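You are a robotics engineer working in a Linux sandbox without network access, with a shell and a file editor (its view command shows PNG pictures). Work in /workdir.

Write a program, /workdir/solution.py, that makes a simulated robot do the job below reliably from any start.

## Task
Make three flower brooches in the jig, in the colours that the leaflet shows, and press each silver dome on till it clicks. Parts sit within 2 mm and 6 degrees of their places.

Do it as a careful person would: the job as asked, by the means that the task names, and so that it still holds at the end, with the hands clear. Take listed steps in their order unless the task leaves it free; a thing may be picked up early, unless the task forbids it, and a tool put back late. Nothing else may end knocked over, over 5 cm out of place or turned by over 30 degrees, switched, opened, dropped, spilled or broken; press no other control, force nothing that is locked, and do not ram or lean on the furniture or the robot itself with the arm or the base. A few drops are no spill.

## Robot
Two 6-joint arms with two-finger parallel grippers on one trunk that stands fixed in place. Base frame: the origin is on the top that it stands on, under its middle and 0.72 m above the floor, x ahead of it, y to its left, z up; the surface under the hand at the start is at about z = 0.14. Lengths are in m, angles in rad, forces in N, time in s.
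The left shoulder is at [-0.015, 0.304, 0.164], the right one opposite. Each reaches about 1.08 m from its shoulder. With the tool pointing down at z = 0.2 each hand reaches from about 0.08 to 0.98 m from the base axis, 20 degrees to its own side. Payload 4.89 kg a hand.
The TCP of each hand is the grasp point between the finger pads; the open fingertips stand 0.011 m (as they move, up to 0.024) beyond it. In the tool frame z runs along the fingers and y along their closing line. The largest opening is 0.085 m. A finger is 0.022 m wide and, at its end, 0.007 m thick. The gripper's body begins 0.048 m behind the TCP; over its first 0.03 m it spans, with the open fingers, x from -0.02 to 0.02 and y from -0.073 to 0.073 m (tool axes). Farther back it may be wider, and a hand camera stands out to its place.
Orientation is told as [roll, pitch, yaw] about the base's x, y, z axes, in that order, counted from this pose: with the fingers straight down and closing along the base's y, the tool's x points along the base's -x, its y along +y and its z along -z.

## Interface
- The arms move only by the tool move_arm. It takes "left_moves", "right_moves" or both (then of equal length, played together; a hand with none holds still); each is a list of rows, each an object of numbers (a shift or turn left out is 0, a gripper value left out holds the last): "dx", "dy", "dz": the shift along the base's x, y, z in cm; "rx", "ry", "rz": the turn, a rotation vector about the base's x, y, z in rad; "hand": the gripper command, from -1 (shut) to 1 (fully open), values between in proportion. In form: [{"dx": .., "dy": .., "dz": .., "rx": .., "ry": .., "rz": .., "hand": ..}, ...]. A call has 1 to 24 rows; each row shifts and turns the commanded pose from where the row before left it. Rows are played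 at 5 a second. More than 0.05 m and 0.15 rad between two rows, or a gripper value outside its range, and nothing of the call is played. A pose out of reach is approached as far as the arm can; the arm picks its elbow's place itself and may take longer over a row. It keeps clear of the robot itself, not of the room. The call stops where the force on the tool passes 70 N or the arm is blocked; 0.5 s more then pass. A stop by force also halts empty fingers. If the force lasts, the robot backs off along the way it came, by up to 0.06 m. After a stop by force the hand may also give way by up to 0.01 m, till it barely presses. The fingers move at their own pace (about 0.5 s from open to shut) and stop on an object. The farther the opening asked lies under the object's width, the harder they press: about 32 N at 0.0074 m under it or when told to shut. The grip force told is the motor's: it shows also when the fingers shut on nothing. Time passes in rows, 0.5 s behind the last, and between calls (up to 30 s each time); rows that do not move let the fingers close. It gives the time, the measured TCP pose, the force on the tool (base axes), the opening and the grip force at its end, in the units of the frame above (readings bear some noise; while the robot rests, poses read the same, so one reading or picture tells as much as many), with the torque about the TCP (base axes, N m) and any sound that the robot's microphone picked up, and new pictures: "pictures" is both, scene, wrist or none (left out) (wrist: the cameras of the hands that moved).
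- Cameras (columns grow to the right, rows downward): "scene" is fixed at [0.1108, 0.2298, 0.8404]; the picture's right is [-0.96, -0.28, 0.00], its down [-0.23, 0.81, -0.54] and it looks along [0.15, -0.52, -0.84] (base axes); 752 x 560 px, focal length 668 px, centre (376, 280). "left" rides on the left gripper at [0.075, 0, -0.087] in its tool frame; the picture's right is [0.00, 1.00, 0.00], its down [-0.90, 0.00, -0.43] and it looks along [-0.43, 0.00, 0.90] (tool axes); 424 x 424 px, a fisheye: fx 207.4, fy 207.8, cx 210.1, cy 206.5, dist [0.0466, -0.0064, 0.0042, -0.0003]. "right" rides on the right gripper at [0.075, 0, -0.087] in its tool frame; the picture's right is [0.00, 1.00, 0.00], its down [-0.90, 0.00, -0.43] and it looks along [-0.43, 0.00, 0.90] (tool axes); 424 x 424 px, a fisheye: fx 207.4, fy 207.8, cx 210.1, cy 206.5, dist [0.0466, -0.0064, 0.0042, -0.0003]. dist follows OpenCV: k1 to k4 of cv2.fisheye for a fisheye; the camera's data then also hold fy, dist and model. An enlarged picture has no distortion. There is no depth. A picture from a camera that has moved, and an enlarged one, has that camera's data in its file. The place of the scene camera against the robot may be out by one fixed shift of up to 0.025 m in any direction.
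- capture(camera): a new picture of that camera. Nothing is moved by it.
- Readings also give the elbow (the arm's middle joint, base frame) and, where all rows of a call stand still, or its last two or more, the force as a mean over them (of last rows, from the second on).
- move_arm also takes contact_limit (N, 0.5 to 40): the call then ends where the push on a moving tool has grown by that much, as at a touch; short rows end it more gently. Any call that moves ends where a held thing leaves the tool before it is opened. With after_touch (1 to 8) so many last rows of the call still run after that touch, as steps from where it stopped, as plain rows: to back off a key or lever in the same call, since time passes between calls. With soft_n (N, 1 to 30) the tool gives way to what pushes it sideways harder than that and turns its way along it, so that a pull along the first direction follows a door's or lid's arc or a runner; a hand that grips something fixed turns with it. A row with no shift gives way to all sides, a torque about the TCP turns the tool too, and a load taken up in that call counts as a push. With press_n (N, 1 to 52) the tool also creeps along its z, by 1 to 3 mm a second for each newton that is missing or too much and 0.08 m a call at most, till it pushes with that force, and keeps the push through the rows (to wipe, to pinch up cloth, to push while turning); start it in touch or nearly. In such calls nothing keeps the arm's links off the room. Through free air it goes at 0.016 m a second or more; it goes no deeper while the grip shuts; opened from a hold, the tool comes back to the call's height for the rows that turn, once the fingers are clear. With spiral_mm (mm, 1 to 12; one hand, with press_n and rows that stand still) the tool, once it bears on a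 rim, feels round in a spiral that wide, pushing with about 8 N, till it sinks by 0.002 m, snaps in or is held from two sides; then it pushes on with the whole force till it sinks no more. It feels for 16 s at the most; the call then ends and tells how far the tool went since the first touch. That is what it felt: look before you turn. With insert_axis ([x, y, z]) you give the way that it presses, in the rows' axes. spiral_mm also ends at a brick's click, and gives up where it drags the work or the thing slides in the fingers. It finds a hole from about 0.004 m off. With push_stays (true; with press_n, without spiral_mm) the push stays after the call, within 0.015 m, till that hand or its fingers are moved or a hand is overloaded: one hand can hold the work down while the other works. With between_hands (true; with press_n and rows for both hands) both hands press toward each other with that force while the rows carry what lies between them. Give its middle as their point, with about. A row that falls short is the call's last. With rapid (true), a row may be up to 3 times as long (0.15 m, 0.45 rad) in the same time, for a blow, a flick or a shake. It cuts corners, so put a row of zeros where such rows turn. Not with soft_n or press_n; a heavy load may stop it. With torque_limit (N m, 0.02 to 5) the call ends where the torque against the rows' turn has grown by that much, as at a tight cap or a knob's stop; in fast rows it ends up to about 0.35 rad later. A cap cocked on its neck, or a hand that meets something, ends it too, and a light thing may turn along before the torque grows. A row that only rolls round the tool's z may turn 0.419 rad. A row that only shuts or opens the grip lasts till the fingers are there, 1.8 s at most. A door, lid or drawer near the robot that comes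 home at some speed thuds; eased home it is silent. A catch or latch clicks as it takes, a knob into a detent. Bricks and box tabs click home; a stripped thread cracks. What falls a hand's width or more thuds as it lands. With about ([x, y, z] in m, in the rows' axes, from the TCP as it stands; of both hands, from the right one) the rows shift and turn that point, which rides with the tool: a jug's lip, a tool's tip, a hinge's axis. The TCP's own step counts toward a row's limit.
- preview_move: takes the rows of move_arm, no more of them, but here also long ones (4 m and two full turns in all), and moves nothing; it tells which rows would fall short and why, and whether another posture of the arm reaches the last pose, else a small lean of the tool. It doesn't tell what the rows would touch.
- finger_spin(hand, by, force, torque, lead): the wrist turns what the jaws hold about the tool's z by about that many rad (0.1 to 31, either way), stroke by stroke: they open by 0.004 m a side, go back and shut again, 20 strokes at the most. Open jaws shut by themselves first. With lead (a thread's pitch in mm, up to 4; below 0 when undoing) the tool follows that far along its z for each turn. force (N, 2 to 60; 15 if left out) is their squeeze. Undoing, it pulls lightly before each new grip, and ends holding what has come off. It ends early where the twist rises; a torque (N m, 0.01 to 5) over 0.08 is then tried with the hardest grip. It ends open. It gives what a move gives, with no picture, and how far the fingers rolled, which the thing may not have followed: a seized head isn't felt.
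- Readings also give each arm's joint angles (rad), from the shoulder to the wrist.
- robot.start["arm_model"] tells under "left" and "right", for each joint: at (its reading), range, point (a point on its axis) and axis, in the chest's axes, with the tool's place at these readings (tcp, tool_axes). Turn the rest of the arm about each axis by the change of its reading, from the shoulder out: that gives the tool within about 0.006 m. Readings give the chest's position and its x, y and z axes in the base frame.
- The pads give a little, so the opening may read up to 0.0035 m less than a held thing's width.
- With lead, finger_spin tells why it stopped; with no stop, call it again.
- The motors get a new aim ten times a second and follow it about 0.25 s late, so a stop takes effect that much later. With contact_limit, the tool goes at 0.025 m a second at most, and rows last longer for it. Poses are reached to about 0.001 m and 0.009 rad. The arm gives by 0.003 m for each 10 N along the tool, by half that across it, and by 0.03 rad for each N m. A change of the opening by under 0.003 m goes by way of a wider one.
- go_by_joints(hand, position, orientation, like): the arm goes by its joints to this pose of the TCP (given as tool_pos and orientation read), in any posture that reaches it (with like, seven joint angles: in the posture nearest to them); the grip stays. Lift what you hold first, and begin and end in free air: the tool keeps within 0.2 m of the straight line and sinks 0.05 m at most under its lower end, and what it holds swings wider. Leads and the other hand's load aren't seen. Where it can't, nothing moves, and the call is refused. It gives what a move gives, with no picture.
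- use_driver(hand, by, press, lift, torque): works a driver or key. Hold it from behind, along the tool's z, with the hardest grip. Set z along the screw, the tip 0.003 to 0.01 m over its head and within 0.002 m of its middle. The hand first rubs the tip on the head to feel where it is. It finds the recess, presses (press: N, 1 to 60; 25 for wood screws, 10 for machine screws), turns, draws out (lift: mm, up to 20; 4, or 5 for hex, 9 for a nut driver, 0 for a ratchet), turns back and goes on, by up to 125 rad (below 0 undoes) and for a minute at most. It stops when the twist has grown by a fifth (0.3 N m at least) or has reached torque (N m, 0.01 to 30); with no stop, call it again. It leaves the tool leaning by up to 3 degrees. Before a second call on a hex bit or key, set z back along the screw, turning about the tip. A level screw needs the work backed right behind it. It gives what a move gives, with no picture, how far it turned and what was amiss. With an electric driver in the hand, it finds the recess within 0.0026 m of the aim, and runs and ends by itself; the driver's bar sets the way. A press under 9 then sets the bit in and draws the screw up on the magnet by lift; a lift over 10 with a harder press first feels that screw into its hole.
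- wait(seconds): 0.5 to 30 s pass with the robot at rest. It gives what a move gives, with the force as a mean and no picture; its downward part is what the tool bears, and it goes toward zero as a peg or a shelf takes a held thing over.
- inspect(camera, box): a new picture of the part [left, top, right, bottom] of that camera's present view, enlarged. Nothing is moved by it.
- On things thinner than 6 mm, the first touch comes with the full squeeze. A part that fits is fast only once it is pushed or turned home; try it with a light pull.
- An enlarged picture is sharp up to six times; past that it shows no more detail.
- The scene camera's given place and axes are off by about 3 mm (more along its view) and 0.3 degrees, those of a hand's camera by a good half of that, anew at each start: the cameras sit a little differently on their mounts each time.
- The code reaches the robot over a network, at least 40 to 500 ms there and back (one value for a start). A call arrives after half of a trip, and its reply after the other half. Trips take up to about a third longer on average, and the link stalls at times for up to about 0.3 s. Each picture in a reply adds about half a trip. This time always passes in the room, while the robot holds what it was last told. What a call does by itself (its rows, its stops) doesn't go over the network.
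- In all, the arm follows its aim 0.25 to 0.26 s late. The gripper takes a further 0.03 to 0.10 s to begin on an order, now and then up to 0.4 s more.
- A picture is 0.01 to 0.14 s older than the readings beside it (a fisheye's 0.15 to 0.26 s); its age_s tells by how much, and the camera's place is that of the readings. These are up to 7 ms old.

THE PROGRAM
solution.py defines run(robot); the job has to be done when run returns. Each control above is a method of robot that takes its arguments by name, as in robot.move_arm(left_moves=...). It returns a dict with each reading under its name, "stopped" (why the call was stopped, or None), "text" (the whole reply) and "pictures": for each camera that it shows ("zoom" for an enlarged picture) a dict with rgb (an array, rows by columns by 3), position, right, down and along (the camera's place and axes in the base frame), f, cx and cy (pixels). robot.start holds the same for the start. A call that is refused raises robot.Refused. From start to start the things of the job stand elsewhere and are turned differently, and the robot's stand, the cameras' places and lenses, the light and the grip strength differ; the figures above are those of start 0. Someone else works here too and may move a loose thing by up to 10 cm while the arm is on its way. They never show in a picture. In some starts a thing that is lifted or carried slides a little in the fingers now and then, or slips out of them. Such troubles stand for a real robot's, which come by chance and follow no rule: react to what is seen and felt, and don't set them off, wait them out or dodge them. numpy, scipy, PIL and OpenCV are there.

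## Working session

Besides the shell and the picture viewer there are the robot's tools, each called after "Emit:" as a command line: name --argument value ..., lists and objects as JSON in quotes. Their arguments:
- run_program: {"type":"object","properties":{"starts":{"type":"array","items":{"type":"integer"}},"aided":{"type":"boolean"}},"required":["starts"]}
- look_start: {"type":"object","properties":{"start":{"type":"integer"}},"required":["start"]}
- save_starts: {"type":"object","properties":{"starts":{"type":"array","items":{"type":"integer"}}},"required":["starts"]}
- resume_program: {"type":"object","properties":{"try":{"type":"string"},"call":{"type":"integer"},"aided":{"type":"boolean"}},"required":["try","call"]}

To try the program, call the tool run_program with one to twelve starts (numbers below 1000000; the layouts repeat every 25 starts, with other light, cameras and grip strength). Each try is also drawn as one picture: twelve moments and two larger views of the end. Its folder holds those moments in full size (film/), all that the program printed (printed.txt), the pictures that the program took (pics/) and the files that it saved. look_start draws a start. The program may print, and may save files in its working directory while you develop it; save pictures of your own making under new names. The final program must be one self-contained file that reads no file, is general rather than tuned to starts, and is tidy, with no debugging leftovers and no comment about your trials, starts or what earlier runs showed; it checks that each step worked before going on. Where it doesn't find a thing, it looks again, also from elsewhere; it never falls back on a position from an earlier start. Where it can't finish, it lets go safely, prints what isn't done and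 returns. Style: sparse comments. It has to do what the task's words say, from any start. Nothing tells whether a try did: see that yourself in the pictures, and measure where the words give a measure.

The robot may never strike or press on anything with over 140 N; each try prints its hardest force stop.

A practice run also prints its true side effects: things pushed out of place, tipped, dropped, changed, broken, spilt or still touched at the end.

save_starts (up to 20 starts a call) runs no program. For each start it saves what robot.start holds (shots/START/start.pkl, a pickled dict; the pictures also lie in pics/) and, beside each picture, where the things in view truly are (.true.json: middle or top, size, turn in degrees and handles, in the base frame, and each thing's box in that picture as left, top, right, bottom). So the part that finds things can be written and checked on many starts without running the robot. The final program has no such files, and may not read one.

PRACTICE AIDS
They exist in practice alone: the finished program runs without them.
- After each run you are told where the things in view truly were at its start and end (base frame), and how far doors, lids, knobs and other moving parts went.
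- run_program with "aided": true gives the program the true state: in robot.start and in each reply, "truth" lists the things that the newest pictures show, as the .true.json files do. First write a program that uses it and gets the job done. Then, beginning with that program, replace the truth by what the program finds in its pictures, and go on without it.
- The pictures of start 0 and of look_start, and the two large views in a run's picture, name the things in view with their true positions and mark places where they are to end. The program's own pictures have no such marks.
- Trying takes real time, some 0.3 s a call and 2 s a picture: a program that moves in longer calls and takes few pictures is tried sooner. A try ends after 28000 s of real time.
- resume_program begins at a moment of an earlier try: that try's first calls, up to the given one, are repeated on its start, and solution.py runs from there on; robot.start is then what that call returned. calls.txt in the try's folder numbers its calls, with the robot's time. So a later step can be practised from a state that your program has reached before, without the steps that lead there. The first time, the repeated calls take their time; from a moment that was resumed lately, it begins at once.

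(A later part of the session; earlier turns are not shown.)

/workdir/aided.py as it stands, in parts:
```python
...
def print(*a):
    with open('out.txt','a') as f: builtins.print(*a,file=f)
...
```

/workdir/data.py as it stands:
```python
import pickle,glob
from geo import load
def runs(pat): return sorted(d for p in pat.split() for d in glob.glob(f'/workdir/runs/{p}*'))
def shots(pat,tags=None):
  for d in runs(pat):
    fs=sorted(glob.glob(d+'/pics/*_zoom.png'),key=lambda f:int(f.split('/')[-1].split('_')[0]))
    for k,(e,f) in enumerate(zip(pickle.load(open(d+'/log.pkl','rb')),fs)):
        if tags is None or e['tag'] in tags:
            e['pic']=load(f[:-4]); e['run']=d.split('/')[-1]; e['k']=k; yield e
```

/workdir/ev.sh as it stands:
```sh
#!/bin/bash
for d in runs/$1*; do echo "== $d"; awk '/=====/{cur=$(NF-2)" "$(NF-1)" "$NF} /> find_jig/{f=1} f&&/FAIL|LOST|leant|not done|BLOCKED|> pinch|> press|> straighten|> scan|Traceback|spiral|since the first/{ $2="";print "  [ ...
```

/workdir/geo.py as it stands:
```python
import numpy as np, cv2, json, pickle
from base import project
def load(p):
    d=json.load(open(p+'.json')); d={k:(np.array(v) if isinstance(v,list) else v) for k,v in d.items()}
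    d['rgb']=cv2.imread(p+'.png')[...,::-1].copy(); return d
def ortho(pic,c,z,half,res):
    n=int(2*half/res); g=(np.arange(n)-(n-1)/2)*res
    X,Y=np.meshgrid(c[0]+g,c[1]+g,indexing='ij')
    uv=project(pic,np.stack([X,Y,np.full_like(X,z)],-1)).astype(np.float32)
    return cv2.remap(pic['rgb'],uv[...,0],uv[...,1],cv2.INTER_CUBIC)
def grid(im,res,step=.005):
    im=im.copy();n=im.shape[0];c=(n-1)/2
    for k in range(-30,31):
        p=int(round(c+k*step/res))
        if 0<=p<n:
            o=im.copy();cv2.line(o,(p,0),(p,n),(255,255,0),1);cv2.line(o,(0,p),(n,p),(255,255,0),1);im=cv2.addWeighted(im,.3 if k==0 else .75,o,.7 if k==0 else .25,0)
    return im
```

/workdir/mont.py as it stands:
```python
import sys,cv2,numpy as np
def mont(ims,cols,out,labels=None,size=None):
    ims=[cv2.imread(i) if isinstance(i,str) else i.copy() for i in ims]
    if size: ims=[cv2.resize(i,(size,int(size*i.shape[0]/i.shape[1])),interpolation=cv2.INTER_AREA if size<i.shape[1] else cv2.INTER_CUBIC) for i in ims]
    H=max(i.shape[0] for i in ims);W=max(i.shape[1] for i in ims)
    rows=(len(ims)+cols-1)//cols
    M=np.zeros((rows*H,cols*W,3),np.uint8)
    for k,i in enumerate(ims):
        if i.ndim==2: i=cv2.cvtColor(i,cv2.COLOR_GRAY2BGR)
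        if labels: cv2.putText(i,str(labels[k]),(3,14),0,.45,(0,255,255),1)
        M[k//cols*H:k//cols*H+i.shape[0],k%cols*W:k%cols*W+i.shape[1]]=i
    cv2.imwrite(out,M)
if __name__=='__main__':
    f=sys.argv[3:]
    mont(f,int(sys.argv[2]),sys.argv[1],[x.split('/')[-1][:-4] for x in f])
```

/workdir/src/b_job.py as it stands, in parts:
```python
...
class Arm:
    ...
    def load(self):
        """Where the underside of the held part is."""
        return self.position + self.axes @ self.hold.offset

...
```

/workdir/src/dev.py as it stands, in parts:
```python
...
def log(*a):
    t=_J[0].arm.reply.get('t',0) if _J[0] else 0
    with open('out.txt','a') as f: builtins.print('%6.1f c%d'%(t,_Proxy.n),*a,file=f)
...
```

Emit:
run_program --starts '[22,12,2,7,10,15,19,21]'

```text
start 22: the program ran to its end; ended at 754 s after 532 calls; force stops 0; side effects: none; picture: runs/016_start22/film.png
truly, at the start (base frame, m): brooch back middle [0.408, -0.268, 0.016], turned 22.0 degrees; large flower button middle [0.138, -0.297, 0.004], turned -91.0 degrees; small flower button middle [0.182, -0.579, 0.004], turned -134.0 degrees; brooch back middle [0.47, -0.228, 0.016], turned 98.0 degrees; large flower button middle [0.366, -0.088, 0.004], turned 4.0 degrees; small flower button middle [0.372, -0.634, 0.004], turned -98.0 degrees; brooch back middle [0.27, -0.524, 0.016], turned -87.0 degrees; large flower button middle [0.199, -0.092, 0.004], turned 128.0 degrees; small flower button middle [0.238, -0.34, 0.004], turned -4.0 degrees; centre dome middle [0.198, -0.26, 0.006], turned 170.0 degrees; centre dome middle [0.306, -0.614, 0.006], turned -69.0 degrees; centre dome middle [0.19, -0.412, 0.006], turned 56.0 degrees; press spindle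 middle [0.425, 0.095, 0.044], turned 180.0 degrees; thumb nut middle [0.41, 0.0, 0.008], turned 180.0 degrees; spindle block middle [0.425, 0.095, 0.02], turned -90.0 degrees; thumb nut middle [0.335, 0.0, 0.008], turned 180.0 degrees
truly, at the end (base frame, m): brooch back middle [0.334, -0.355, 0.026], turned -9.0 degrees; large flower button middle [0.332, -0.28, 0.023], turned -162.0 degrees; small flower button middle [0.333, -0.28, 0.031], turned -90.0 degrees; brooch back middle [0.333, -0.28, 0.026], turned 78.0 degrees; large flower button middle [0.334, -0.356, 0.023], turned -92.0 degrees; small flower button middle [0.334, -0.355, 0.031], turned -164.0 degrees; brooch back middle [0.333, -0.43, 0.026], turned -63.0 degrees; large flower button middle [0.334, -0.429, 0.023], turned 53.0 degrees; small flower button middle [0.334, -0.43, 0.031], turned -19.0 degrees; centre dome middle [0.334, -0.355, 0.041], turned 119.0 degrees; centre dome middle [0.333, -0.28, 0.041], turned -1.0 degrees; centre dome middle [0.333, -0.43, 0.041], turned 50.0 degrees; brooch jig middle [0.327, -0.355, 0.008], turned -90.0 degrees; brooch leaflet middle [0.628, -0.34, 0.133], turned -89.0 degrees; press bridge middle [0.42, 0.425, 0.01], turned -90.0 degrees; ram plate middle [0.335, 0.425, 0.006], turned -90.0 degrees
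calls 532 pics 126 cpu 21 layers [4, 4, 4]

start 12: the program ran to its end; ended at 544 s after 445 calls; force stops 0; side effects: none; picture: runs/016_start12/film.png
truly, at the start (base frame, m): brooch back middle [0.292, -0.068, 0.016], turned 42.0 degrees; large flower button middle [0.433, -0.189, 0.004], turned 127.0 degrees; small flower button middle [0.185, -0.433, 0.004], turned 49.0 degrees; brooch back middle [0.088, -0.306, 0.016], turned 15.0 degrees; large flower button middle [0.394, 0.003, 0.004], turned -123.0 degrees; small flower button middle [0.405, -0.381, 0.004], turned 178.0 degrees; brooch back middle [0.427, -0.276, 0.016], turned 80.0 degrees; large flower button middle [0.473, -0.002, 0.004], turned -84.0 degrees; small flower button middle [0.206, -0.22, 0.004], turned -96.0 degrees; centre dome middle [0.368, -0.461, 0.006], turned 155.0 degrees; centre dome middle [0.268, -0.521, 0.006], turned -21.0 degrees; centre dome middle [0.262, -0.21, 0.006], turned 109.0 degrees; brooch leaflet middle [0.619, -0.255, 0.133], turned -90.0 degrees; press spindle middle [0.425, 0.195, 0.044], turned -180.0 degrees; thumb nut middle [0.41, 0.1, 0.008], turned -180.0 degrees; top chest drawer middle [0.473, -0.87, 0.014], slid to 0.0 (shut 0.0, open 0.313)
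truly, at the end (base frame, m): brooch back middle [0.335, -0.255, 0.026], turned -14.0 degrees; large flower button middle [0.334, -0.179, 0.023], turned 55.0 degrees; small flower button middle [0.334, -0.18, 0.031], turned 55.0 degrees; large flower button middle [0.333, -0.255, 0.023], turned -163.0 degrees; small flower button middle [0.334, -0.254, 0.031], turned 125.0 degrees; brooch back middle [0.334, -0.329, 0.026], turned 59.0 degrees; large flower button middle [0.333, -0.329, 0.023], turned -161.0 degrees; small flower button middle [0.333, -0.329, 0.031], turned -161.0 degrees; centre dome middle [0.335, -0.255, 0.041], turned 163.0 degrees; centre dome middle [0.333, -0.18, 0.041], turned -48.0 degrees; centre dome middle [0.334, -0.329, 0.041], turned 94.0 degrees; brooch jig middle [0.327, -0.255, 0.008], turned -90.0 degrees; brooch leaflet middle [0.619, -0.255, 0.133], turned -90.0 degrees; press bridge middle [0.42, 0.525, 0.01], turned -90.0 degrees; ram plate middle [0.335, 0.525, 0.006], turned -90.0 degrees; die spring middle [0.25, 0.475, 0.026], turned -90.0 degrees
truly, parts that move: top chest drawer slides from 0 (shut) to 313 (open) mm: 0 at the start, 0 to 0 on the way, 0 at the end
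calls 445 pics 114 cpu 19 layers [4, 4, 4]

start 2: the program ran to its end; ended at 97 s after 100 calls; force stops 0; side effects: none; picture: runs/016_start2/film.png
truly, at the start (base frame, m): brooch back middle [0.312, -0.144, 0.016], turned -31.0 degrees; large flower button middle [0.416, -0.221, 0.004], turned 19.0 degrees; small flower button middle [0.17, -0.387, 0.004], turned 4.0 degrees; brooch back middle [0.166, -0.136, 0.016], turned 177.0 degrees; large flower button middle [0.445, -0.107, 0.004], turned -178.0 degrees; small flower button middle [0.327, -0.555, 0.004], turned -176.0 degrees; brooch back middle [0.141, -0.184, 0.016], turned -36.0 degrees; large flower button middle [0.139, -0.311, 0.004], turned 70.0 degrees; small flower button middle [0.209, -0.577, 0.004], turned -176.0 degrees; centre dome middle [0.423, -0.353, 0.006], turned -156.0 degrees; centre dome middle [0.476, -0.19, 0.006], turned -73.0 degrees; centre dome middle [0.217, -0.49, 0.006], turned -13.0 degrees; press spindle middle [0.425, 0.095, 0.044], turned 180.0 degrees; thumb nut middle [0.41, 0.0, 0.008], turned 180.0 degrees; thumb nut middle [0.335, 0.0, 0.008], turned 180.0 degrees; spindle block middle [0.425, 0.095, 0.02], turned -90.0 degrees
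truly, at the end (base frame, m): brooch back middle [0.312, -0.144, 0.016], turned -31.0 degrees; large flower button middle [0.416, -0.221, 0.004], turned 19.0 degrees; small flower button middle [0.17, -0.387, 0.004], turned 4.0 degrees; brooch back middle [0.166, -0.136, 0.016], turned 177.0 degrees; large flower button middle [0.445, -0.107, 0.004], turned -178.0 degrees; small flower button middle [0.327, -0.555, 0.004], turned -176.0 degrees; brooch back middle [0.141, -0.184, 0.016], turned -36.0 degrees; large flower button middle [0.139, -0.311, 0.004], turned 70.0 degrees; small flower button middle [0.209, -0.577, 0.004], turned -176.0 degrees; centre dome middle [0.423, -0.353, 0.006], turned -156.0 degrees; centre dome middle [0.476, -0.19, 0.006], turned -73.0 degrees; centre dome middle [0.217, -0.49, 0.006], turned -13.0 degrees; brooch jig middle [0.327, -0.355, 0.008], turned -90.0 degrees; brooch leaflet middle [0.611, -0.32, 0.133], turned -92.0 degrees; press bridge middle [0.42, 0.425, 0.01], turned -90.0 degrees; ram plate middle [0.335, 0.425, 0.006], turned -90.0 degrees
The brooches are not done: the jig was not found.
calls 100 pics 83 cpu 18 layers [0, 0, 0]

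start 7: the program ran to its end; ended at 511 s after 443 calls; force stops 0; side effects: none; picture: runs/016_start7/film.png
truly, at the start (base frame, m): brooch back middle [0.465, -0.331, 0.016], turned 87.0 degrees; large flower button middle [0.259, -0.014, 0.004], turned -139.0 degrees; small flower button middle [0.235, -0.397, 0.004], turned 38.0 degrees; brooch back middle [0.196, -0.286, 0.016], turned -4.0 degrees; large flower button middle [0.064, -0.121, 0.004], turned -60.0 degrees; small flower button middle [0.462, -0.233, 0.004], turned -93.0 degrees; brooch back middle [0.471, -0.387, 0.016], turned -58.0 degrees; large flower button middle [0.269, 0.073, 0.004], turned 49.0 degrees; small flower button middle [0.195, -0.209, 0.004], turned 11.0 degrees; centre dome middle [0.257, -0.233, 0.006], turned -41.0 degrees; centre dome middle [0.42, -0.162, 0.006], turned 155.0 degrees; centre dome middle [0.332, -0.055, 0.006], turned 63.0 degrees; hand vacuum middle [0.63, -0.819, 0.216], turned -86.0 degrees; top chest drawer middle [0.473, -0.82, 0.014], slid to 0.0 (shut 0.0, open 0.313); brooch leaflet middle [0.616, -0.141, 0.133], turned -92.0 degrees; thumb nut middle [0.41, 0.15, 0.008], turned -180.0 degrees
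truly, at the end (base frame, m): brooch back middle [0.333, -0.205, 0.026], turned 77.0 degrees; large flower button middle [0.333, -0.13, 0.023], turned -163.0 degrees; small flower button middle [0.335, -0.129, 0.031], turned 53.0 degrees; brooch back middle [0.333, -0.28, 0.026], turned -58.0 degrees; large flower button middle [0.332, -0.206, 0.023], turned -164.0 degrees; small flower button middle [0.334, -0.206, 0.031], turned -92.0 degrees; brooch back middle [0.334, -0.13, 0.026], turned -61.0 degrees; large flower button middle [0.334, -0.281, 0.023], turned -20.0 degrees; small flower button middle [0.334, -0.281, 0.031], turned -19.0 degrees; centre dome middle [0.333, -0.28, 0.041], turned -74.0 degrees; centre dome middle [0.333, -0.205, 0.041], turned 117.0 degrees; centre dome middle [0.334, -0.13, 0.041], turned 8.0 degrees; brooch jig middle [0.327, -0.205, 0.008], turned -90.0 degrees; brooch leaflet middle [0.616, -0.141, 0.133], turned -92.0 degrees; press base middle [0.335, 0.375, 0.068], turned -90.0 degrees; press leaflet middle [0.619, 0.395, 0.133], turned -90.0 degrees
truly, parts that move: top chest drawer slides from 0 (shut) to 313 (open) mm: 0 at the start, 0 to 0 on the way, 0 at the end
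calls 443 pics 109 cpu 18 layers [4, 4, 4]

start 10: the program ran to its end; ended at 768 s after 620 calls; force stops 0; side effects: none; picture: runs/016_start10/film.png
truly, at the start (base frame, m): brooch back middle [0.104, -0.122, 0.016], turned 82.0 degrees; large flower button middle [0.356, -0.037, 0.004], turned -8.0 degrees; small flower button middle [0.188, -0.211, 0.004], turned -175.0 degrees; brooch back middle [0.276, -0.4, 0.016], turned 15.0 degrees; large flower button middle [0.45, -0.041, 0.004], turned 108.0 degrees; small flower button middle [0.249, -0.335, 0.004], turned 120.0 degrees; brooch back middle [0.338, -0.4, 0.016], turned 157.0 degrees; large flower button middle [0.268, 0.027, 0.004], turned -141.0 degrees; small flower button middle [0.24, -0.05, 0.004], turned -115.0 degrees; centre dome middle [0.454, 0.075, 0.006], turned 65.0 degrees; centre dome middle [0.472, -0.139, 0.006], turned 90.0 degrees; centre dome middle [0.39, -0.341, 0.006], turned -94.0 degrees; brooch leaflet middle [0.62, -0.171, 0.133], turned -92.0 degrees; brooch jig middle [0.327, -0.205, 0.008], turned -90.0 degrees; thumb nut middle [0.41, 0.15, 0.008], turned -180.0 degrees; thumb nut middle [0.335, 0.15, 0.008], turned -180.0 degrees
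truly, at the end (base frame, m): brooch back middle [0.333, -0.205, 0.026], turned 1.0 degrees; large flower button middle [0.334, -0.129, 0.023], turned -19.0 degrees; small flower button middle [0.333, -0.129, 0.031], turned 125.0 degrees; brooch back middle [0.333, -0.129, 0.026], turned -35.0 degrees; large flower button middle [0.334, -0.204, 0.023], turned 52.0 degrees; small flower button middle [0.333, -0.204, 0.031], turned 124.0 degrees; brooch back middle [0.335, -0.28, 0.026], turned 149.0 degrees; large flower button middle [0.333, -0.281, 0.023], turned -162.0 degrees; small flower button middle [0.334, -0.28, 0.031], turned -162.0 degrees; centre dome middle [0.333, -0.129, 0.041], turned 4.0 degrees; centre dome middle [0.333, -0.205, 0.041], turned 75.0 degrees; centre dome middle [0.335, -0.28, 0.041], turned -107.0 degrees; brooch jig middle [0.327, -0.205, 0.008], turned -90.0 degrees; brooch leaflet middle [0.62, -0.171, 0.133], turned -92.0 degrees; press base middle [0.335, 0.375, 0.068], turned -90.0 degrees; press leaflet middle [0.619, 0.395, 0.133], turned -90.0 degrees
calls 620 pics 123 cpu 21 layers [4, 4, 4]

start 15: the program ran to its end; ended at 539 s after 418 calls; force stops 0; side effects: none; picture: runs/016_start15/film.png
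truly, at the start (base frame, m): brooch back middle [0.191, -0.27, 0.016], turned 140.0 degrees; large flower button middle [0.445, -0.054, 0.004], turned -49.0 degrees; small flower button middle [0.438, -0.473, 0.004], turned 83.0 degrees; brooch back middle [0.41, -0.316, 0.016], turned 83.0 degrees; large flower button middle [0.46, -0.247, 0.004], turned 43.0 degrees; small flower button middle [0.381, -0.513, 0.004], turned -78.0 degrees; brooch back middle [0.186, -0.174, 0.016], turned 94.0 degrees; large flower button middle [0.262, -0.095, 0.004], turned -108.0 degrees; small flower button middle [0.292, -0.442, 0.004], turned -126.0 degrees; centre dome middle [0.261, -0.213, 0.006], turned -148.0 degrees; centre dome middle [0.324, 0.028, 0.006], turned -34.0 degrees; centre dome middle [0.434, -0.369, 0.006], turned 8.0 degrees; brooch leaflet middle [0.616, -0.257, 0.133], turned -91.0 degrees; thumb nut middle [0.41, 0.1, 0.008], turned 180.0 degrees; brooch jig middle [0.327, -0.255, 0.008], turned -90.0 degrees; press spindle middle [0.425, 0.195, 0.044], turned 180.0 degrees
truly, at the end (base frame, m): brooch back middle [0.335, -0.18, 0.026], turned 85.0 degrees; large flower button middle [0.335, -0.181, 0.023], turned -90.0 degrees; small flower button middle [0.335, -0.18, 0.031], turned 57.0 degrees; brooch back middle [0.333, -0.331, 0.026], turned 64.0 degrees; large flower button middle [0.334, -0.256, 0.023], turned -18.0 degrees; small flower button middle [0.334, -0.256, 0.031], turned -18.0 degrees; brooch back middle [0.334, -0.256, 0.026], turned 34.0 degrees; large flower button middle [0.332, -0.331, 0.023], turned -162.0 degrees; small flower button middle [0.332, -0.331, 0.031], turned -162.0 degrees; centre dome middle [0.334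, -0.256, 0.041], turned -163.0 degrees; centre dome middle [0.335, -0.18, 0.041], turned -93.0 degrees; centre dome middle [0.333, -0.331, 0.041], turned 1.0 degrees; brooch jig middle [0.327, -0.255, 0.008], turned -90.0 degrees; brooch leaflet middle [0.616, -0.257, 0.133], turned -91.0 degrees; press bridge middle [0.42, 0.525, 0.01], turned -90.0 degrees; ram plate middle [0.335, 0.525, 0.006], turned -90.0 degrees
calls 418 pics 106 cpu 18 layers [4, 4, 4]

start 19: the program ran to its end; ended at 547 s after 451 calls; force stops 0; side effects: none; picture: runs/016_start19/film.png
truly, at the start (base frame, m): brooch back middle [0.417, -0.248, 0.016], turned 157.0 degrees; large flower button middle [0.236, -0.197, 0.004], turned 121.0 degrees; small flower button middle [0.174, -0.456, 0.004], turned 21.0 degrees; brooch back middle [0.25, -0.409, 0.016], turned -50.0 degrees; large flower button middle [0.38, 0.006, 0.004], turned -136.0 degrees; small flower button middle [0.212, -0.346, 0.004], turned -161.0 degrees; brooch back middle [0.427, -0.313, 0.016], turned 148.0 degrees; large flower button middle [0.21, 0.01, 0.004], turned -169.0 degrees; small flower button middle [0.449, -0.447, 0.004], turned 25.0 degrees; centre dome middle [0.407, -0.202, 0.006], turned -72.0 degrees; centre dome middle [0.22, -0.072, 0.006], turned 120.0 degrees; centre dome middle [0.428, -0.135, 0.006], turned -93.0 degrees; brooch leaflet middle [0.627, -0.302, 0.133], turned -91.0 degrees; thumb nut middle [0.41, 0.1, 0.008], turned -180.0 degrees; brooch jig middle [0.327, -0.255, 0.008], turned -90.0 degrees; press spindle middle [0.425, 0.195, 0.044], turned -180.0 degrees
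truly, at the end (base frame, m): brooch back middle [0.334, -0.256, 0.026], turned 129.0 degrees; large flower button middle [0.334, -0.179, 0.023], turned 53.0 degrees; small flower button middle [0.334, -0.18, 0.031], turned 54.0 degrees; brooch back middle [0.333, -0.18, 0.026], turned -76.0 degrees; large flower button middle [0.333, -0.256, 0.023], turned -164.0 degrees; small flower button middle [0.333, -0.255, 0.031], turned 125.0 degrees; brooch back middle [0.334, -0.33, 0.026], turned 130.0 degrees; large flower button middle [0.333, -0.329, 0.023], turned 124.0 degrees; small flower button middle [0.334, -0.331, 0.031], turned -20.0 degrees; centre dome middle [0.334, -0.33, 0.041], turned -106.0 degrees; centre dome middle [0.333, -0.18, 0.041], turned 53.0 degrees; centre dome middle [0.334, -0.256, 0.041], turned -134.0 degrees; brooch jig middle [0.327, -0.255, 0.008], turned -90.0 degrees; brooch leaflet middle [0.627, -0.302, 0.133], turned -91.0 degrees; press bridge middle [0.42, 0.525, 0.01], turned -90.0 degrees; ram plate middle [0.335, 0.525, 0.006], turned -90.0 degrees
calls 451 pics 114 cpu 19 layers [4, 4, 4]

start 21: the program ran to its end; ended at 574 s after 438 calls; force stops 0; side effects: none; picture: runs/016_start21/film.png
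truly, at the start (base frame, m): brooch back middle [0.4, -0.287, 0.016], turned -148.0 degrees; large flower button middle [0.372, -0.095, 0.004], turned -147.0 degrees; small flower button middle [0.236, -0.389, 0.004], turned -107.0 degrees; brooch back middle [0.456, -0.382, 0.016], turned -51.0 degrees; large flower button middle [0.442, -0.191, 0.004], turned -130.0 degrees; small flower button middle [0.134, -0.21, 0.004], turned 103.0 degrees; brooch back middle [0.245, -0.328, 0.016], turned 111.0 degrees; large flower button middle [0.247, -0.069, 0.004], turned 75.0 degrees; small flower button middle [0.33, -0.45, 0.004], turned 23.0 degrees; centre dome middle [0.468, -0.267, 0.006], turned 18.0 degrees; centre dome middle [0.097, -0.314, 0.006], turned 44.0 degrees; centre dome middle [0.343, -0.513, 0.006], turned -95.0 degrees; top chest drawer middle [0.473, -0.87, 0.014], slid to 0.0 (shut 0.0, open 0.313); thumb nut middle [0.41, 0.1, 0.008], turned 180.0 degrees; thumb nut middle [0.335, 0.1, 0.008], turned 180.0 degrees; press spindle middle [0.425, 0.195, 0.044], turned 180.0 degrees
truly, at the end (base frame, m): brooch back middle [0.334, -0.33, 0.026], turned -170.0 degrees; large flower button middle [0.333, -0.182, 0.023], turned -162.0 degrees; small flower button middle [0.334, -0.182, 0.031], turned -93.0 degrees; brooch back middle [0.334, -0.255, 0.026], turned -58.0 degrees; large flower button middle [0.334, -0.256, 0.023], turned -163.0 degrees; small flower button middle [0.335, -0.256, 0.031], turned -21.0 degrees; brooch back middle [0.334, -0.181, 0.026], turned 79.0 degrees; large flower button middle [0.335, -0.329, 0.023], turned 52.0 degrees; small flower button middle [0.335, -0.33, 0.031], turned -20.0 degrees; centre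 dome middle [0.334, -0.33, 0.041], turned 15.0 degrees; centre dome middle [0.334, -0.255, 0.041], turned 7.0 degrees; centre dome middle [0.334, -0.181, 0.041], turned -31.0 degrees; brooch jig middle [0.327, -0.255, 0.008], turned -90.0 degrees; brooch leaflet middle [0.614, -0.277, 0.133], turned -92.0 degrees; press bridge middle [0.42, 0.525, 0.01], turned -90.0 degrees; ram plate middle [0.335, 0.525, 0.006], turned -90.0 degrees
truly, parts that move: top chest drawer slides from 0 (shut) to 313 (open) mm: 0 at the start, 0 to 0 on the way, 0 at the end
calls 438 pics 106 cpu 17 layers [4, 4, 4]
```

```bash
cd /workdir && ./ev.sh 016 20; grep -v "  id " runs/016_start2/out.txt | head -60; python t13.py 016 | tail -30
```

```text
== runs/016_start10
  [back 1] 118.6  < pick_up FAIL
  [back 1] 128.3  > scan ([348.9, -408.4], 0.2)
  [back 1] 129.7  < pick_up FAIL
  [back 1] 173.0  < fit FAIL
  [back 1] 219.5  < fit FAIL
  [back 2] 272.1  < pick_up FAIL
  [back 2] 284.7  < pick_up FAIL
  [back 2] 297.3  < pick_up FAIL
  [back 2] 310.0  < pick_up FAIL
  [back 2] 385.8  < fit FAIL
== runs/016_start12
  [large flower 2] 258.2  > scan ([435.9, -191.3], 0.2)
  [large flower 2] 259.9  < pick_up FAIL
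== runs/016_start15
  [dome 2] 519.6  > straighten -4.6793467150137085
== runs/016_start19
  [back 2] 129.2  < pick_up FAIL
  [back 2] 134.7  > scan ([250.9, -408.9], 0.2)
  [back 2] 136.1  < pick_up FAIL
  [back 2] 169.9  < pick_up LOST [161.6, -131.3, 89.8]
  [back 2] 172.0  > scan ([161.6, -131.3], 0.2)
== runs/016_start2
  [] 50.3  > scan ([80.0, -100.0], 0.27)
  [] 53.8  > scan ([300.0, -400.0], 0.27)
  [] 57.7  > scan ([320.0, -650.0], 0.27)
  [] 62.5  > scan ([500.0, -400.0], 0.27)
  [] 66.7  > scan ([500.0, -120.0], 0.27)
  [] 74.2  > scan ([320.0, 100.0], 0.27)
  [] 81.0  > scan ([300.0, -140.0], 0.27)
== runs/016_start21
== runs/016_start22
  [large flower 0] 218.6  < pick_up FAIL
  [large flower 0] 229.3  > scan ([199.4, -93.9], 0.2)
  [large flower 0] 231.3  < pick_up FAIL
  [large flower 2] 353.7  < pick_up FAIL
  [small flower 1] 458.1  < pick_up FAIL
  [small flower 1] 470.1  < pick_up FAIL
  [small flower 1] 508.0  < pick_up FAIL
== runs/016_start7
  [back 0] 66.6  < pick_up FAIL
  [back 0] 71.6  > scan ([195.2, -286.0], 0.2)
  [back 0] 73.5  < pick_up FAIL
   3.5 c1 > scan ([430.0, -250.0], 0.27)
   7.4 c13 > scan ([430.0, 20.0], 0.27)
  16.5 c25 > scan ([160.0, 0.0], 0.27)
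  25.7 c31 > scan ([160.0, -270.0], 0.27)
  31.1 c37 > scan ([170.0, -550.0], 0.27)
  36.5 c44 > scan ([430.0, -520.0], 0.27)
  43.1 c52 > find_jig 
  50.3 c54 < find_jig (False, '', 0.0, [0.0, 0.0, 0.0, 0.0, 0.0, 0.0], ['b', 'b', 'b', 'd', 'd', 'd', 'lg', 'lo', 'lp', 'sr', 'sw', 'sy'])
  50.3 c54 > scan ([80.0, -100.0], 0.27)
  53.8 c56 > scan ([300.0, -400.0], 0.27)
  57.7 c61 > scan ([320.0, -650.0], 0.27)
  62.5 c63 > scan ([500.0, -400.0], 0.27)
  66.7 c73 > scan ([500.0, -120.0], 0.27)
  74.2 c80 > scan ([320.0, 100.0], 0.27)
  81.0 c91 > scan ([300.0, -140.0], 0.27)
  89.4 c97 > find_jig 
  94.7 c99 < find_jig (False, '', 0.0, [0.0, 0.0, 0.0, 0.0, 0.0, 0.0], ['b', 'b', 'b', 'd', 'd', 'd', 'lg', 'lo', 'lp', 'sr', 'sw', 'sy'])
start10 0 OK   [ 0.4 -0.6] s0.61 (-0.6,-0.1,12) (-0.4,-0.0,10) (-0.4,-0.0,10)
start10 1 FAIL [-0.4 -0.3] s0.56 (-0.5,-0.1,16) (0.6,0.4,16) (1.0,-0.2,15) (1.1,-0.3,15) (-0.6,-0.4,16) (-0.5,-0.4,16)
start10 1 FAIL [ 0.  -0.2] s0.59 (-1.0,1.1,16) (0.7,-0.2,15) (1.2,-0.4,14) (-0.3,0.3,16) (0.6,0.2,15) (0.8,-0.1,15)
start10 1 OK   [0.3 0. ] s0.60 (0.6,-0.7,12) (0.8,-0.8,10) (0.8,-0.8,10)
start10 2 FAIL [0.2 0.4] s0.59 (-0.8,-1.0,15) (0.2,-0.5,15) (-0.2,-0.6,15) (0.6,0.0,15) (0.5,-0.2,15) (0.5,-0.2,15)
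start10 2 OK   [-0.2  0.1] s0.60 (0.5,1.4,16) (0.1,-0.7,15) (0.1,-0.5,15) (0.3,0.0,15) (1.0,-1.2,11) (0.7,-1.4,10) (0.7,-1.4,10)
start12 0 OK   [ 0.7 -0.8] s0.60 (0.1,0.4,12) (0.8,-0.4,10) (0.8,-0.4,10)
start12 1 OK   [-0.1 -0.2] s0.61 (0.3,-0.6,12) (0.2,-0.3,10) (0.2,-0.4,10)
start12 2 OK   [-0.4 -0.5] s0.62 (0.5,-0.1,13) (0.4,-0.1,10) (0.4,-0.1,10)
start15 0 OK   [ 0.2 -0.7] s0.64 (0.7,-1.0,16) (0.0,0.6,15) (-0.2,0.7,12) (1.1,0.6,10) (1.1,0.9,11)
start15 1 OK   [0.6 0.1] s0.61 (-0.2,-0.1,11) (-0.3,0.2,10) (-0.3,0.2,10)
start15 2 OK   [-0.1  0.2] s0.62 (-0.2,0.8,12) (-0.0,0.7,10) (-0.0,0.7,10)
start19 0 OK   [ 0.8 -0.3] s0.59 (0.2,-0.2,12) (0.1,-0.2,10) (0.2,-0.2,10)
start19 1 OK   [ 0.6 -0.1] s0.61 (0.3,0.3,15) (0.0,-0.2,11) (0.2,-0.0,10) (0.2,-0.0,10)
start19 2 OK   [0.  0.2] s0.62 (0.2,-0.0,12) (0.7,0.1,10) (0.2,0.1,11)Traceback (most recent call last):
  File "/workdir/t13.py", line 11, in <module>
    if '< find_jig' in l: jig=np.array(eval(re.search(r'\[.*?\]',l)[0])); jyaw=float(re.search(r'float64\((.*?)\)',l)[1])
                                                                                     ~~~~~~~~~~~~~~~~~~~~~~~~~~~~~~~~^^^
TypeError: 'NoneType' object is not subscriptable
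```

View /workdir/runs/016_start2/map.png

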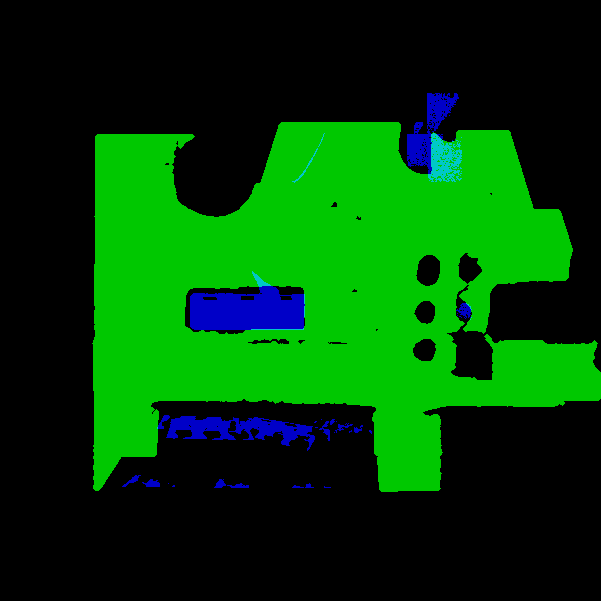

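```bash
cd /workdir && cat show.py; python - <<'E'
import pickle
L=pickle.load(open('runs/016_start2/log.pkl','rb'))
print([(i,l['tag']) for i,l in enumerate(L) if l['tag']!='identify'])
E
cat t13.py
```

```text
import sys, cv2, numpy as np
from data import *
from mont import mont
run=sys.argv[1]; ks=[int(k) for k in sys.argv[2].split(',')]; cols=int(sys.argv[3]) if len(sys.argv)>3 else 3
ims=[];lab=[]
for e in shots(run):
    if e['k'] in ks:
        im=e['pic']['rgb'][...,::-1]; ims.append(np.clip(im*min(2,100/np.median(im)),0,255).astype(np.uint8)); lab.append('%d %s'%(e['k'],e['tag']))
mont(ims,cols,'v/a.png',lab,size=424)
[(0, 'scan'), (11, 'scan'), (22, 'scan'), (27, 'scan'), (32, 'scan'), (38, 'scan'), (45, 'find_jig'), (46, 'scan'), (47, 'scan'), (51, 'scan'), (52, 'scan'), (61, 'scan'), (67, 'scan'), (77, 'scan'), (82, 'find_jig')]
import re,glob,sys,numpy as np,ast,math
from scipy.spatial.transform import Rotation as R
import cv2
D=np.diag([-1.,1,-1]); pts=[]
for d in sorted(glob.glob('runs/'+sys.argv[1]+'*')):
    mv={}
    for l in open(d+'/moves.txt'):
        m=re.match(r'(\d+) (\S+) (\S+) (\d+) (\[.*?\]) (\[.*?\]) (\[.*?\]) (\S+) ?(.*)',l); mv[int(m[1])]=(m[2],np.array(eval(m[5])),eval(m[6]),eval(m[7]),m[9])
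    kind=None;infit=None; out=[]
    for l in open(d+'/out.txt'):
        if '< find_jig' in l: jig=np.array(eval(re.search(r'\[.*?\]',l)[0])); jyaw=float(re.search(r'float64\((.*?)\)',l)[1])
        if '=====' in l: kind,idx=l.split('===== ')[1].rsplit(' ',1); idx=int(idx)
        if '< seize (True' in l: off=np.array(eval(re.findall(r'\[.*?\]',l)[-1]))
        m=re.match(r' *\S+ c(\d+)',l); c=int(m[1]) if m else 0
        if '> fit' in l: infit=c; jo=None
        elif infit and ' jig [' in l and jo is None: jo=np.array(eval(re.search(r'\[.*?\]',l)[0])); js=l.split()[-1]
        elif infit and ('let go' in l or '< fit' in l):
            if kind=='back' and jo is not None:
                p=jig[:2]+R.from_euler('z',jyaw).apply([7,75*(idx-1),0])[:2]
                ev=[]
                for k in range(infit,c+1):
                    if k in mv and mv[k][0]=='<genexpr>':
                        L=mv[k][1]+R.from_euler('xyz',mv[k][2]).as_matrix()@D@off; ev.append((*(L[:2]-p-jo),L[2],bool(mv[k][4])))
                ok='let go' in l; pts+=[(*e,*jo,d) for e in ev]
                print(d[9:],idx,'OK  ' if ok else 'FAIL',jo,js,' '.join('(%.1f,%.1f,%.0f)'%e[:3] for e in ev[:7]))
            infit=None
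P=np.array([p[:6] for p in pts],float)
im=np.full((600,1200,3),255,np.uint8)
for k in (0,1):
  cv2.circle(im,(300+600*k,300),100,(0,0,0)); cv2.circle(im,(300+600*k,300),2,(0,0,0))
  for x,y,z,st,jx,jy in P:
    cv2.circle(im,(int(300+600*k+100*(x+k*jx)),int(300-100*(y+k*jy))),4,(0,160,0) if z<12.5 else (0,0,255) if z>14.7 else (255,0,0),-1)
cv2.imwrite('v/a.png',im)
```

```bash
cd /workdir && python show.py 016_start2 0,27,38,45,47,82 3; cat data.py
```

```text
import pickle,glob
from geo import load
def runs(pat): return sorted(d for p in pat.split() for d in glob.glob(f'/workdir/runs/{p}*'))
def shots(pat,tags=None):
  for d in runs(pat):
    fs=sorted(glob.glob(d+'/pics/*_zoom.png'),key=lambda f:int(f.split('/')[-1].split('_')[0]))
    for k,(e,f) in enumerate(zip(pickle.load(open(d+'/log.pkl','rb')),fs)):
        if tags is None or e['tag'] in tags:
            e['pic']=load(f[:-4]); e['run']=d.split('/')[-1]; e['k']=k; yield e
```

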